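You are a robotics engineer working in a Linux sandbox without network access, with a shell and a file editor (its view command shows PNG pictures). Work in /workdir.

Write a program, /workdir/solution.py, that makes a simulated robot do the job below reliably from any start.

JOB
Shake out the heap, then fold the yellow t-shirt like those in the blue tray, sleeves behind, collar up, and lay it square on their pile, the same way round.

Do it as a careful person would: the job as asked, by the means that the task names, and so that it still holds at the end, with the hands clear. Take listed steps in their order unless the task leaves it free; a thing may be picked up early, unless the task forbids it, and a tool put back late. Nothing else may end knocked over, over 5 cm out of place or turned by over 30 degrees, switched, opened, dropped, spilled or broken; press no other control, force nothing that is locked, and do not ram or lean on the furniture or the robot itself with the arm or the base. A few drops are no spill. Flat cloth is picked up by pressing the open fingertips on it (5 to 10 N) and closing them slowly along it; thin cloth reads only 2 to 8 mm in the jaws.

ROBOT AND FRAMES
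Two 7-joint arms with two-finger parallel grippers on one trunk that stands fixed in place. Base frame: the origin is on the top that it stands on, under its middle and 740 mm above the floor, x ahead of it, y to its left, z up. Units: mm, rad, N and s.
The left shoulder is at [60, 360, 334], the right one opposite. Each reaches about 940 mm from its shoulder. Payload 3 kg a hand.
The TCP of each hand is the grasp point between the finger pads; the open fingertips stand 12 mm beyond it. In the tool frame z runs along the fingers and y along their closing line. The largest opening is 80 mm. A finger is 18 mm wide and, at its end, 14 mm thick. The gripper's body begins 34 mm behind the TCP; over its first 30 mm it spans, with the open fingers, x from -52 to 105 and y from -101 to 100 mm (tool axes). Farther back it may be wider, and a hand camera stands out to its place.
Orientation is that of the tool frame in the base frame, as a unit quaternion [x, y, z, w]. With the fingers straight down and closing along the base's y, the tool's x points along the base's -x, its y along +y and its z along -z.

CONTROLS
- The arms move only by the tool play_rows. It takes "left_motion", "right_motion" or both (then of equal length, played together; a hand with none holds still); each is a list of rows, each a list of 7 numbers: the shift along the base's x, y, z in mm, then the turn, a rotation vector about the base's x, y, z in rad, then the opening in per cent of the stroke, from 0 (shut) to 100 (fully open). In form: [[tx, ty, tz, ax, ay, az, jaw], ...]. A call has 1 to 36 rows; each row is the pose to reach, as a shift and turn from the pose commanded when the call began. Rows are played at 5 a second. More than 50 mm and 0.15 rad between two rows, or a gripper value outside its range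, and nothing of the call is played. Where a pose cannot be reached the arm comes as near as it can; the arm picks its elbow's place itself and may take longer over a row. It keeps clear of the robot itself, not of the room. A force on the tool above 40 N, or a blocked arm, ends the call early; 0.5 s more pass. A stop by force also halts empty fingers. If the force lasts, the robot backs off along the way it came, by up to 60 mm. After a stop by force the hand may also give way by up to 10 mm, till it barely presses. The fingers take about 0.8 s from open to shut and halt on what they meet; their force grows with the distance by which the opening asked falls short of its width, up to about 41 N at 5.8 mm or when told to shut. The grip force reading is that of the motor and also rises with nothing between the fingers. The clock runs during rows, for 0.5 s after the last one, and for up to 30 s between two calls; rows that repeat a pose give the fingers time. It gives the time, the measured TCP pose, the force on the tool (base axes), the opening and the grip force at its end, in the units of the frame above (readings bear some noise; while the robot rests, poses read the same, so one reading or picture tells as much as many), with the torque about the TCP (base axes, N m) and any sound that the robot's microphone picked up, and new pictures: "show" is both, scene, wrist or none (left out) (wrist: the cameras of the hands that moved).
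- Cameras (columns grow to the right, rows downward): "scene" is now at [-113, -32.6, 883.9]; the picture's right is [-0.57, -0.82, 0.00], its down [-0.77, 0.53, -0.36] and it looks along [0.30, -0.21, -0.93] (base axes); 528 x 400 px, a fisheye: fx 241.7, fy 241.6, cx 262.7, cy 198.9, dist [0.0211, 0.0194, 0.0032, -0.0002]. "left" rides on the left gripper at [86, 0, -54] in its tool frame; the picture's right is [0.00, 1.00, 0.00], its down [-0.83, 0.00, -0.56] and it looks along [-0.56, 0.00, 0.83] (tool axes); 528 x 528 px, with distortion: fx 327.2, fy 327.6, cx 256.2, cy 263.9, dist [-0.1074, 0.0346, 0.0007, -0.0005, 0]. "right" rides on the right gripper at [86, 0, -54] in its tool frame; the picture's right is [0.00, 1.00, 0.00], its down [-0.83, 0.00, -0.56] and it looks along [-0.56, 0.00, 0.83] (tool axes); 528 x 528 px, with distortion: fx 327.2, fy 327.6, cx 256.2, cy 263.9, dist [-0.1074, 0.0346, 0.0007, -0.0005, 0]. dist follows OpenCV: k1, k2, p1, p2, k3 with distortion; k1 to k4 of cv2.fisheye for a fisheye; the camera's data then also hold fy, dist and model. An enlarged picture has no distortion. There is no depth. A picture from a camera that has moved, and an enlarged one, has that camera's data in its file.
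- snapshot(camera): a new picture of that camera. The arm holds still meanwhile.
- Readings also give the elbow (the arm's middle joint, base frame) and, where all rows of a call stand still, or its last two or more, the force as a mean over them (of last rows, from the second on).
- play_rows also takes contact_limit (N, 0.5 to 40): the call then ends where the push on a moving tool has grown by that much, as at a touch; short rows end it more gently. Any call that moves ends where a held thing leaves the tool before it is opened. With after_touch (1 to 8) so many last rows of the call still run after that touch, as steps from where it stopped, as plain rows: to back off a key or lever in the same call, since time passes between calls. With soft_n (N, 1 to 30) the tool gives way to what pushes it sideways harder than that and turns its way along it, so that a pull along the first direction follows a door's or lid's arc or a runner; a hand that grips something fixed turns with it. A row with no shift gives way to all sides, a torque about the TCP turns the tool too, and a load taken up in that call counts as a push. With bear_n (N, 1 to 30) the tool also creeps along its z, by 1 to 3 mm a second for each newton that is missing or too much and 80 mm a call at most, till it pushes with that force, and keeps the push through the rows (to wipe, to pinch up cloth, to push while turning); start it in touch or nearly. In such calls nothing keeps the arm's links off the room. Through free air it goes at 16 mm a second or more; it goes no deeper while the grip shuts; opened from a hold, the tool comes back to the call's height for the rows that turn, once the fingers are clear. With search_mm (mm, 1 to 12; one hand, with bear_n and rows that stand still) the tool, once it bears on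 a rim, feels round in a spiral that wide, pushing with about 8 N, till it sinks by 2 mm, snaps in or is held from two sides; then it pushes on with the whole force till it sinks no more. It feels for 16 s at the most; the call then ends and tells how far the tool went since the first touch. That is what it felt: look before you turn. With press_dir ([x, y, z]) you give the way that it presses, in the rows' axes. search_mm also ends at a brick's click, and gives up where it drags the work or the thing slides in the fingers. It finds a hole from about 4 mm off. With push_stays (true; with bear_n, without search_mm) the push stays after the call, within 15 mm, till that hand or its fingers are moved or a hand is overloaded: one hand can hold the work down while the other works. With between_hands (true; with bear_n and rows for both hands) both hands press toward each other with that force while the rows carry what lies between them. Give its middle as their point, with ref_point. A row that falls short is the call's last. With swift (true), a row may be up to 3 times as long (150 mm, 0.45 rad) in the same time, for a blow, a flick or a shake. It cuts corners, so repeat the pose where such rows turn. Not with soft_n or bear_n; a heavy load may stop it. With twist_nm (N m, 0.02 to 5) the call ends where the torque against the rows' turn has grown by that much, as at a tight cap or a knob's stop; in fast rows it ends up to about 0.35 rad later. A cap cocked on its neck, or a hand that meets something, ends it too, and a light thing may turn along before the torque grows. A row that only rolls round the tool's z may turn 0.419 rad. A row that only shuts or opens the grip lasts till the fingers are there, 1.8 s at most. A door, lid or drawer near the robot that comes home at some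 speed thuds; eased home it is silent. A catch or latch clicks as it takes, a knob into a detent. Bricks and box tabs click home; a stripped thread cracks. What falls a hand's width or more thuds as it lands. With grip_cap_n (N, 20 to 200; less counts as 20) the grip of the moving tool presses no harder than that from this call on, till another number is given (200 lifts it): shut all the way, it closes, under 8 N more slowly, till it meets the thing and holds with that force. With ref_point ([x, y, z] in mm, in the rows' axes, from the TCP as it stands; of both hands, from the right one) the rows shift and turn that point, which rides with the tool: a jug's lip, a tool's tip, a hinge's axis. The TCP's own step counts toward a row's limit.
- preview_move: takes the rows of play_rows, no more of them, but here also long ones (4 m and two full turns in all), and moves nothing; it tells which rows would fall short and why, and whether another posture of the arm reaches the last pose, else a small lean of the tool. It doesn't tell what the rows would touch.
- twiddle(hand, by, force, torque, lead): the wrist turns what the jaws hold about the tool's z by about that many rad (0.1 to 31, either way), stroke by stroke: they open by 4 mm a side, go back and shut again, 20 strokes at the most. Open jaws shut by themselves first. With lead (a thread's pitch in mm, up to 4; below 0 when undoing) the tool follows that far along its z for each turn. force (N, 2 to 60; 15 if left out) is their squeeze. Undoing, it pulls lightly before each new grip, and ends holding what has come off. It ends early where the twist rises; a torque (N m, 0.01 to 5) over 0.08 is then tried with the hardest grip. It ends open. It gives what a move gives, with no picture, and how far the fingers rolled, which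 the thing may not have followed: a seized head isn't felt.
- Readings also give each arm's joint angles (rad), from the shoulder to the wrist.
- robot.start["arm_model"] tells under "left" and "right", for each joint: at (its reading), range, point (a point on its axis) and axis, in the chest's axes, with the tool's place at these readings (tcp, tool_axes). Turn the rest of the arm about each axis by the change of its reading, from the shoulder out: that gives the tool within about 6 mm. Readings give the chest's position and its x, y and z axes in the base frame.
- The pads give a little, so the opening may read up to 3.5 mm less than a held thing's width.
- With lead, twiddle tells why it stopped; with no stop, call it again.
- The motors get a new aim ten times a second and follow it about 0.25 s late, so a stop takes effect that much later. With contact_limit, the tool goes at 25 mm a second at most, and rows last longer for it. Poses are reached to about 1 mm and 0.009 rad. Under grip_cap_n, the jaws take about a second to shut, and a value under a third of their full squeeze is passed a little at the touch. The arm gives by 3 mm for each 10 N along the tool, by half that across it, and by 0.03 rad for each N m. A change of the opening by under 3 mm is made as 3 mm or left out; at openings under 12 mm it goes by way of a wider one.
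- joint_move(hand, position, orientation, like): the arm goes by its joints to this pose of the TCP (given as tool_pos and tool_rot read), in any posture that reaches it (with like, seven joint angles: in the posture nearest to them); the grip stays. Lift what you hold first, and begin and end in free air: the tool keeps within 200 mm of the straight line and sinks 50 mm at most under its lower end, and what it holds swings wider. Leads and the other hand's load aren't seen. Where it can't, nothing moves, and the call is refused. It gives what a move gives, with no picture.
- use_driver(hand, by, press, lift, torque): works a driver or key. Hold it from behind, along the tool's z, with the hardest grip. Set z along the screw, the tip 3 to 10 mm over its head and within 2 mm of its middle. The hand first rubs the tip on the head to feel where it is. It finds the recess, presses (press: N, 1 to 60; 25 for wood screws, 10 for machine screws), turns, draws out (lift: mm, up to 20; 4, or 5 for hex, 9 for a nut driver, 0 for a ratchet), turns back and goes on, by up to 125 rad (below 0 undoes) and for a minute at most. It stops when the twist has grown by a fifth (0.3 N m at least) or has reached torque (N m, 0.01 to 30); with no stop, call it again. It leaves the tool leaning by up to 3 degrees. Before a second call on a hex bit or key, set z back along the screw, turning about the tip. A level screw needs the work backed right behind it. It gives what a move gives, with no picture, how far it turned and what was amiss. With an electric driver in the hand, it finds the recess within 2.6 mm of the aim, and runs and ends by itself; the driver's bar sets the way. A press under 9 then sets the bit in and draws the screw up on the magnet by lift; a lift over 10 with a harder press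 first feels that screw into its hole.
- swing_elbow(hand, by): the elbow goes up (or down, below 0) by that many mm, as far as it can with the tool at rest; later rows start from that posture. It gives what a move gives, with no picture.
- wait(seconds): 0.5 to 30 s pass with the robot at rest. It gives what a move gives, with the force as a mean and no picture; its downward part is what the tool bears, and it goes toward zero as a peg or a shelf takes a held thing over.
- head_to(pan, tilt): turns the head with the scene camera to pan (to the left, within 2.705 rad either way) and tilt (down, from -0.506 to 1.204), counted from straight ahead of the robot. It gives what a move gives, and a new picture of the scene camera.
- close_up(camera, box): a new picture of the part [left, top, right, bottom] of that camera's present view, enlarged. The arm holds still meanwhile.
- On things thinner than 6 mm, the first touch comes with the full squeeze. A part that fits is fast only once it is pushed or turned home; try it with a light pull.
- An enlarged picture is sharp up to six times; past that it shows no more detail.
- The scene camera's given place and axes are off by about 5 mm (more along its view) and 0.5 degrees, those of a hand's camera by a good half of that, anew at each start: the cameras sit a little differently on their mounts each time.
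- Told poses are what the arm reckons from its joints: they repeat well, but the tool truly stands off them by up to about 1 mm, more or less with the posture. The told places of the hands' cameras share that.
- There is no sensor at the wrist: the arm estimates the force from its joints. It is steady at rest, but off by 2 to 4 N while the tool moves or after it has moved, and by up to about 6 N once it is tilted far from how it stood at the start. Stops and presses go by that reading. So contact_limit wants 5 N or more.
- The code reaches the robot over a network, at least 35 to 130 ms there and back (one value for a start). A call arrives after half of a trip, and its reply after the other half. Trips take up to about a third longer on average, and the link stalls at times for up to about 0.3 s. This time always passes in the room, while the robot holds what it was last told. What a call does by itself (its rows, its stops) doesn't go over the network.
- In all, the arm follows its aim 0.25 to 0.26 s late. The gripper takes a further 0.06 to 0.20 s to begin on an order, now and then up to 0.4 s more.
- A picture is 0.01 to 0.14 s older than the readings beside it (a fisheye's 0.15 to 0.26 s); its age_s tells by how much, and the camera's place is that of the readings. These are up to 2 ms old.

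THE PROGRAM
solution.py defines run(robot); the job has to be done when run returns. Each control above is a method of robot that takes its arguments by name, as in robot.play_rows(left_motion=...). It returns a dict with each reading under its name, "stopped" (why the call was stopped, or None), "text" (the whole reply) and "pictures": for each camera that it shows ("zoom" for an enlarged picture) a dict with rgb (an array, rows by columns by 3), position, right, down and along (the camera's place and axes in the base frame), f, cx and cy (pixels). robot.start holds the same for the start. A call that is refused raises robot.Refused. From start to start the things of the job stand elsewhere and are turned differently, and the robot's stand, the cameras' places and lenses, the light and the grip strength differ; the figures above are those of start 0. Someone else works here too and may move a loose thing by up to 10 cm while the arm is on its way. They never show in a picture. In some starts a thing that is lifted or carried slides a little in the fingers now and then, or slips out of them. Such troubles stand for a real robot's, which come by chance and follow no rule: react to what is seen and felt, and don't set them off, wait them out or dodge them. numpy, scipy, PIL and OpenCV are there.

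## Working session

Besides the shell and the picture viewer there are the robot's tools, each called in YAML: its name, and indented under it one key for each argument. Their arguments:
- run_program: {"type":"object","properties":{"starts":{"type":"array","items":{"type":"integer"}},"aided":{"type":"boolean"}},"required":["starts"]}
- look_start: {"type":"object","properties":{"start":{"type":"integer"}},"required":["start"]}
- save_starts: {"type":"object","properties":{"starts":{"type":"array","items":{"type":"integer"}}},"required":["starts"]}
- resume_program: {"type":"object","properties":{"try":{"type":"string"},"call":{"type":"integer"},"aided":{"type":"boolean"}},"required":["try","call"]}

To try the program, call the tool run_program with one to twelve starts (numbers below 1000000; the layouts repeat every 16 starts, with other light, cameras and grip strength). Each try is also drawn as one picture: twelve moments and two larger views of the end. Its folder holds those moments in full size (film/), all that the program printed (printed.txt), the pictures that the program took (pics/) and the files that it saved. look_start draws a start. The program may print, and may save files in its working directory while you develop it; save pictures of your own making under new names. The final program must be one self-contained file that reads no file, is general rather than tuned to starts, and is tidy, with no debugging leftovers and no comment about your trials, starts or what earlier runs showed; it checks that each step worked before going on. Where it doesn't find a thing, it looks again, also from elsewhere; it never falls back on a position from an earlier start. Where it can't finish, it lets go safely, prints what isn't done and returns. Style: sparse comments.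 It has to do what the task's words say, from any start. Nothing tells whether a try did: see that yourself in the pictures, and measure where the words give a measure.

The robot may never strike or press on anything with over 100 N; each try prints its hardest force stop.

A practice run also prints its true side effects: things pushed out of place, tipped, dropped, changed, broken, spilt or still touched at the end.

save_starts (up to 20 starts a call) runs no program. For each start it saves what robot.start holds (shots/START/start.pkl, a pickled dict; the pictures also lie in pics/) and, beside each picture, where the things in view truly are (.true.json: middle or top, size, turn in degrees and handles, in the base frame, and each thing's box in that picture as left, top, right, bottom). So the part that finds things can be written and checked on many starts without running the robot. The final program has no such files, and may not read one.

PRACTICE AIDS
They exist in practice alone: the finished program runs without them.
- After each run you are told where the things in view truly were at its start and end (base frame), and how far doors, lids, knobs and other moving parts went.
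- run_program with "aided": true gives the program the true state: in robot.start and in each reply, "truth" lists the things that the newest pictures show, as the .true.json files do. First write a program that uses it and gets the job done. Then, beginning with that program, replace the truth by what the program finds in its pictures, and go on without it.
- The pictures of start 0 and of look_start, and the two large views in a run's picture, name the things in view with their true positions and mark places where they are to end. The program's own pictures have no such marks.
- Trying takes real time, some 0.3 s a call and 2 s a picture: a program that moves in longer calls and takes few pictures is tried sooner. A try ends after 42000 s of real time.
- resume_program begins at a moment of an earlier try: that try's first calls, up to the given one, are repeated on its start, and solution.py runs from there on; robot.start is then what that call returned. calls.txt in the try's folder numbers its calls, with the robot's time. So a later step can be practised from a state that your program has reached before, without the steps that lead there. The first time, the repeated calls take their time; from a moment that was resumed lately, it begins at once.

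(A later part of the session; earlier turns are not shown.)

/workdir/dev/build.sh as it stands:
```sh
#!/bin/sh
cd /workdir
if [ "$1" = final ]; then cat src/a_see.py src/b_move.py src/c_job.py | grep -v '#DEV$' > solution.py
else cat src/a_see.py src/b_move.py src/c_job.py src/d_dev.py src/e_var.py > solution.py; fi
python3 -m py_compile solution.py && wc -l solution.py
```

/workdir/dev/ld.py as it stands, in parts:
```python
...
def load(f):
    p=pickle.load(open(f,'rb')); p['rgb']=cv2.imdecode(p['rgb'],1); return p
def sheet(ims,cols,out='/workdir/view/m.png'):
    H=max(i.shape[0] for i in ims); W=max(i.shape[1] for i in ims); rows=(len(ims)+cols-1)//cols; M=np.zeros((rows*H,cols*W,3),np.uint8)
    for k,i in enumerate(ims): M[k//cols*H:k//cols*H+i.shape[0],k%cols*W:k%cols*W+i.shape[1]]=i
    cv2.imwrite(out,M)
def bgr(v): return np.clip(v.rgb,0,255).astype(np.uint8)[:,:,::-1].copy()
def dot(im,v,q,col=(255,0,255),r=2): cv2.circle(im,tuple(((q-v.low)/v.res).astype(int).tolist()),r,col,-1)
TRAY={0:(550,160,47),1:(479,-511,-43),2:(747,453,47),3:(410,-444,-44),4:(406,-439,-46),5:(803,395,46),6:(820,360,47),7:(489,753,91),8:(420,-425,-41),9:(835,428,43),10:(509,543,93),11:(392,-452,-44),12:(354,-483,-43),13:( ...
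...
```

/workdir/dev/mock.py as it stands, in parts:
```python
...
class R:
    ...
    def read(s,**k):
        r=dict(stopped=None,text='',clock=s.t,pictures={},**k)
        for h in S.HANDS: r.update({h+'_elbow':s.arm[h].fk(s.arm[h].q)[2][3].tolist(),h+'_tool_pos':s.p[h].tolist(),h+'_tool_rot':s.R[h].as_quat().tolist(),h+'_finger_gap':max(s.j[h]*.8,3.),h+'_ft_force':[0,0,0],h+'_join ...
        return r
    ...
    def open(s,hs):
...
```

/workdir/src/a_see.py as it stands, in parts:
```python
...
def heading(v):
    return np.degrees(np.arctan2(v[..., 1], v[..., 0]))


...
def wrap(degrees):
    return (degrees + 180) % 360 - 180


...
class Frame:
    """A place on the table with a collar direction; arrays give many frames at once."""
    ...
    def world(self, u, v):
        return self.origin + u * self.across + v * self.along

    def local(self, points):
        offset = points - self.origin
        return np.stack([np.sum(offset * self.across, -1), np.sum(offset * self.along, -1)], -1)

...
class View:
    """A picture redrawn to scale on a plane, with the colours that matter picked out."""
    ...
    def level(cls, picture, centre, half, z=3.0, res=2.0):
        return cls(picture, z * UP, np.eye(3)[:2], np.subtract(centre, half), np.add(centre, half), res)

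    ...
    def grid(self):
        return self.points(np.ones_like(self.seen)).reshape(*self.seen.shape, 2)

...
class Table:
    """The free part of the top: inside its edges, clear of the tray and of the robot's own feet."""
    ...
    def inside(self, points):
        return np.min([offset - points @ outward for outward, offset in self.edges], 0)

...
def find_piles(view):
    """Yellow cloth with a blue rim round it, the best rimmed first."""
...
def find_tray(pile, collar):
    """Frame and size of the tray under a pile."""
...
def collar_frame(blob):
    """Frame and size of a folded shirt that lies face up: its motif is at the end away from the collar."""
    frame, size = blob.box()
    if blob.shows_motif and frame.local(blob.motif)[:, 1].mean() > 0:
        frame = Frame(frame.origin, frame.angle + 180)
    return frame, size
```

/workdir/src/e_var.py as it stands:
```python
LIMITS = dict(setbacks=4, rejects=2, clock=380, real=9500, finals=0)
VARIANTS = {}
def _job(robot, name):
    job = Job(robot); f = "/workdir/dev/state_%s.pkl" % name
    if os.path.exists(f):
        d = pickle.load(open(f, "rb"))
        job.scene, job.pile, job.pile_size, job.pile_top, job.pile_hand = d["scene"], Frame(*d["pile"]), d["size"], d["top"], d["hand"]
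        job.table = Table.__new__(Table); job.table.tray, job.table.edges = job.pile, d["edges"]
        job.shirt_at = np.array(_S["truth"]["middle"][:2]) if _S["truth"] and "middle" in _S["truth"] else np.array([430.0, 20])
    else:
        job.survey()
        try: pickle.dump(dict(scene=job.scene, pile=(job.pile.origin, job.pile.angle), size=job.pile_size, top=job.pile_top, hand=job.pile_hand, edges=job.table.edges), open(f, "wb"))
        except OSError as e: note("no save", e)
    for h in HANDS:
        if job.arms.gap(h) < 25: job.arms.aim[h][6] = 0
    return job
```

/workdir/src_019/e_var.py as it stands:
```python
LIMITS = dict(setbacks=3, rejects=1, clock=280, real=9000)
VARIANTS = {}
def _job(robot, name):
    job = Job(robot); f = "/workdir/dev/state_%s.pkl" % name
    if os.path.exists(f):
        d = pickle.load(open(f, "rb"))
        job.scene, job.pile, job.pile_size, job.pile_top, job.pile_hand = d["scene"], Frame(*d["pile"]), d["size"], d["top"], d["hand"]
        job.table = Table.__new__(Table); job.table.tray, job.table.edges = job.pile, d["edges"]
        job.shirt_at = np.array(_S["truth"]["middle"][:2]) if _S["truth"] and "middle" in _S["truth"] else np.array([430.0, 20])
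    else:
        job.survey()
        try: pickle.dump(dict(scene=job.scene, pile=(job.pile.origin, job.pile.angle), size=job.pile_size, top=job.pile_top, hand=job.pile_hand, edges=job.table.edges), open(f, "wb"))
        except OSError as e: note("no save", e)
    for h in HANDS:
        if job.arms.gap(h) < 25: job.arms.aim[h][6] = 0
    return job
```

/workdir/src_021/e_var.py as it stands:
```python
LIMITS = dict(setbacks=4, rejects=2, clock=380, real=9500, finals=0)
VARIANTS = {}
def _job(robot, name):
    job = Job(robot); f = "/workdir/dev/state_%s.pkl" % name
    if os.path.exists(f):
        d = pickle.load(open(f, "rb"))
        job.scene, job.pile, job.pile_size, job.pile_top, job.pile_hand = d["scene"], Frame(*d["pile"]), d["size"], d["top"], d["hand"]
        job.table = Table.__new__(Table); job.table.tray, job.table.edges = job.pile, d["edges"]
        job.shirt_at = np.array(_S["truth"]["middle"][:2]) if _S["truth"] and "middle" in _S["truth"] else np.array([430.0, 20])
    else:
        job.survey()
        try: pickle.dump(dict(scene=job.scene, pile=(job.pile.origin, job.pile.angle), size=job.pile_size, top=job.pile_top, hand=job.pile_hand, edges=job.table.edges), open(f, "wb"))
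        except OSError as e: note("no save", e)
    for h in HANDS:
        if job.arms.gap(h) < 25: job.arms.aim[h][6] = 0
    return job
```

```bash
cd /workdir; dev/build.sh; cat > dev/t5.py <<'E'
from ld import *
ims=[]
for f in sorted(glob.glob('/workdir/runs/021_*/k*_scene.pkl')):
    st=int(re.search(r'start(\d+)',f)[1]); L=st%16; p=load(f); T=TRAY[L]
    v=S.View.level(p,(450,0),(650,950),z=0,res=4); F=S.Frame(T[:2],T[2]+90)
    t=S.Table(v,F); print(st,L,[(int(S.heading(n)),int(o)) for n,o in t.edges])
    im=bgr(v); g=v.grid(); im[np.abs(t.inside(g))<3]=(0,0,255)
    im=np.ascontiguousarray(np.rot90(im)[:,::-1]); cv2.putText(im,str(st),(3,14),0,.5,(0,255,0),1); ims.append(cv2.resize(im,None,fx=.85,fy=.85))
sheet(ims,4)
E
cd dev; python3 t5.py
```

```text
1483 solution.py
48 0 [(-46, 506), (44, 416)]
49 1 [(46, 538), (-44, 609)]
50 2 [(-46, 402), (43, 765)]
51 3 [(46, 538), (-44, 513)]
52 4 [(44, 530), (-46, 507)]
53 5 [(-45, 510), (44, 757)]
55 7 [(0, 718), (89, 663)]
57 9 [(-45, 478), (44, 803)]
58 10 [(-1, 718), (89, 461)]
60 12 [(44, 542), (-46, 503)]
61 13 [(-1, 714), (89, 454)]
63 15 [(-46, 458), (43, 378)]
```

View /workdir/view/m.png

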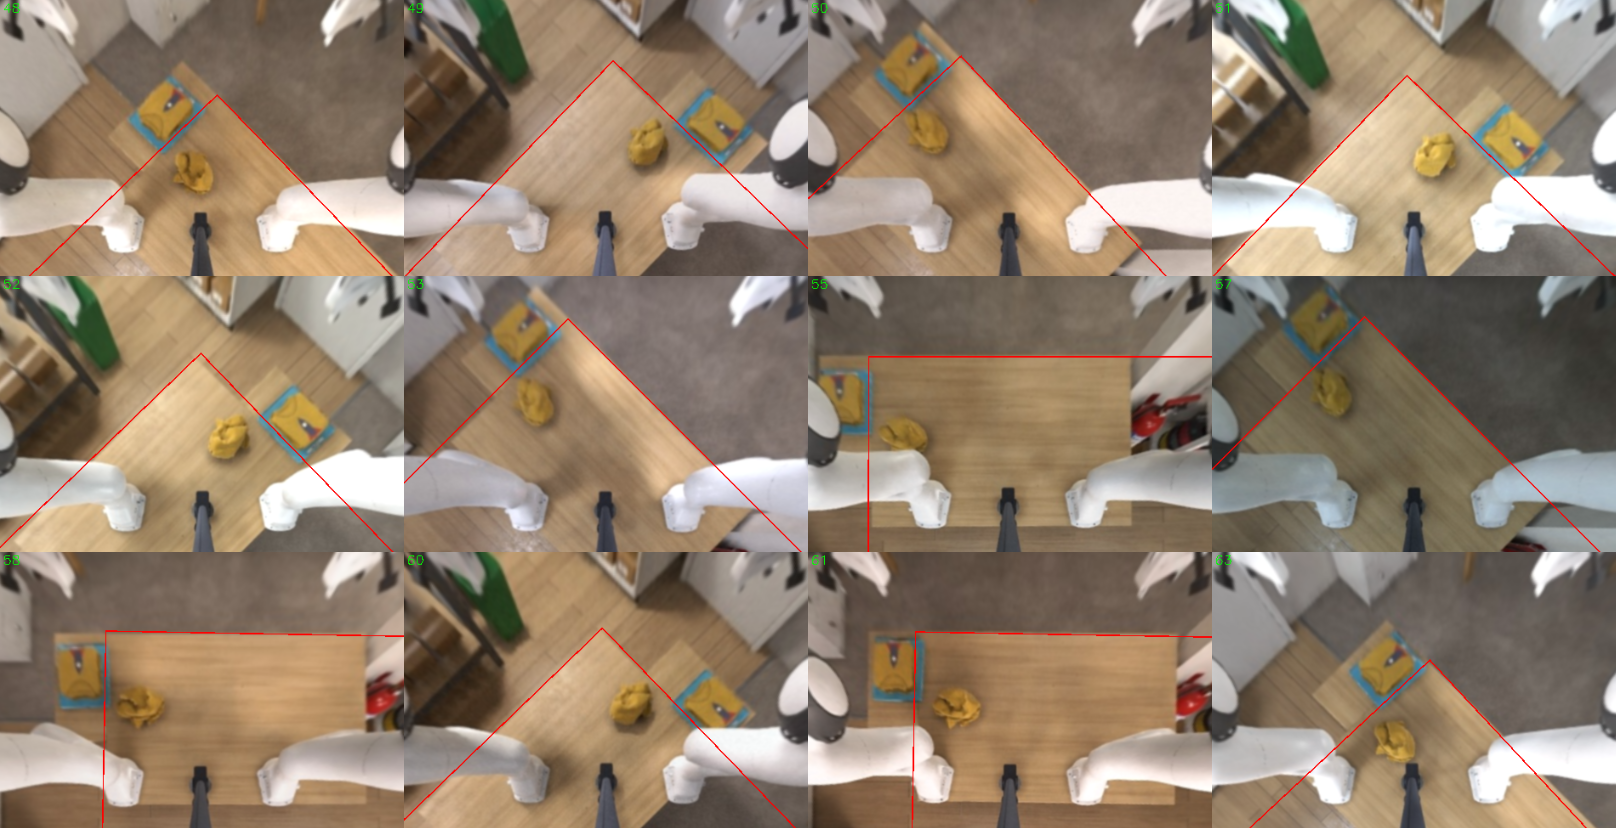

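```bash
cd /workdir; cat > dev/t6.py <<'E'
from ld import *
ims=[]
for d in sorted(glob.glob('/workdir/runs/021_*')):
    st=int(re.search(r'start(\d+)',d)[1]); L=st%16; T=TRAY[L]
    log=open(d+'/log.txt').read()
    for f in sorted(glob.glob(d+'/k*_pile.pkl'))[:1]:
        p=load(f); b=S.find_piles(S.View.level(p,np.array(T[:2],float),(320,320),24,1.5))[0]
        fr,sz=S.collar_frame(b); t,ts=S.find_tray(b,fr.angle)
        print(st,t.origin.round(),round(S.wrap(t.angle),1),ts.round(),'pile',t.local(fr.origin).round(),round(S.wrap(fr.angle-t.angle),1),sz.round())
        v=S.View.level(p,t.origin,(200,200),12,1.0); im=bgr(v)
        for u in(1,-1):
            for w in (1,-1): dot(im,v,t.world(u*ts[0]/2,w*ts[1]/2))
        ims.append(im)
sheet(ims,4)
E
cd dev; python3 t6.py; cd ..; python3 - <<'E'
import json,glob
for s in (1,7):
    t=json.load(open(glob.glob(f'/workdir/shots/{s}/pics/*scene*.true.json')[0]))
    print(json.dumps(t)[:1300])
E
```

```text
48 [548. 157.] 136.1 [228. 289.] pile [3. 2.] 0.7 [184. 224.]
49 [ 474. -510.] 45.9 [229. 289.] pile [3. 3.] 1.0 [180. 221.]
50 [750. 449.] 135.5 [229. 289.] pile [4. 2.] 2.3 [183. 226.]
51 [ 402. -446.] 45.2 [230. 289.] pile [3. 4.] 1.9 [183. 225.]
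52 [ 403. -431.] 43.1 [227. 288.] pile [4. 4.] 1.9 [182. 224.]
53 [800. 390.] 135.3 [228. 288.] pile [3. 1.] 0.3 [183. 222.]
55 [496. 749.] 179.3 [228. 288.] pile [4. 1.] 0.7 [183. 222.]
57 [829. 424.] 131.3 [227. 287.] pile [4. 3.] 2.0 [184. 227.]
58 [514. 539.] -178.5 [227. 287.] pile [4. 2.] 2.5 [184. 226.]
60 [ 349. -480.] 45.2 [226. 286.] pile [2. 3.] 0.1 [182. 221.]
61 [533. 531.] 178.1 [223. 284.] pile [5. 2.] 1.9 [180. 220.]
63 [529. 110.] 131.1 [231. 292.] pile [4. 2.] 1.9 [184. 227.]
{"time_s": 0.0, "things": [{"name": "yellow t-shirt", "centre": [397.0, -196.0, 31.0], "corners": [[383.0, -298.0, 13.0], [493.0, -264.0, 3.0], [468.0, -121.0, 17.0], [297.0, -145.0, 48.0]], "top_z": 96.0, "own_corners": [[435.0, -176.0, 2.0], [404.0, -226.0, 1.0], [393.0, -288.0, 1.0], [381.0, -138.0, 1.0]], "lies_open": 0.2, "neck": [361.0, -241.0, 22.0], "box": [263, 131, 308, 178]}, {"name": "folded yellow t-shirt", "centre": [479.0, -511.0, 35.0], "size": [189.0, 229.0, 21.0], "yaw": -43.0, "tilt": 0, "foot_top_z": [25.0, 46.0], "box": [320, 110, 373, 154]}, {"name": "folded yellow t-shirt", "centre": [483.0, -500.0, 14.0], "size": [189.0, 229.0, 21.0], "yaw": -45.0, "tilt": 0, "foot_top_z": [2.0, 26.0], "box": [318, 115, 359, 156]}, {"name": "shirt tray", "centre": [474.0, -510.0, 6.0], "size": [230.0, 290.0, 12.0], "yaw": -44.0, "tilt": 0, "foot_top_z": [0.0, 12.0], "box": [306, 105, 381, 168]}]}
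{"time_s": 0.0, "things": [{"name": "yellow t-shirt", "centre": [322.0, 470.0, 31.0], "corners": [[424.0, 481.0, 13.0], [365.0, 580.0, 3.0], [232.0, 522.0, 17.0], [296.0, 361.0, 49.0]], "top_z": 96.0, "own_corners": [[293.0, 503.0, 2.0], [350.0, 484.0, 1.0], [413.0, 488.0, 1.0], [269.0, 442.0, 1.0]], "lies_open": 0.2, "neck": [375.0, 446.0, 22.0], "box": [308, 218, 346, 262]}, {"name": "folded yellow t-shirt", "centre": [489.0, 753.0, 35.0], "size": [189.0, 229.0, 21.0], "yaw": 91.0, "tilt": 0, "foot_top_z": [25.0, 46.0], "box": [322, 169, 351, 197]}, {"name": "folded yellow t-shirt", "centre": [479.0, 749.0, 14.0], "size": [189.0, 229.0, 21.0], "yaw": 88.0, "tilt": 0, "foot_top_z": [2.0, 26.0], "box": [331, 190, 350, 200]}, {"name": "shirt tray", "centre": [492.0, 748.0, 6.0], "size": [230.0, 290.0, 12.0], "yaw": 90.0, "tilt": 0, "foot_top_z": [0.0, 12.0], "box": [329, 168, 360, 207]}]}
```

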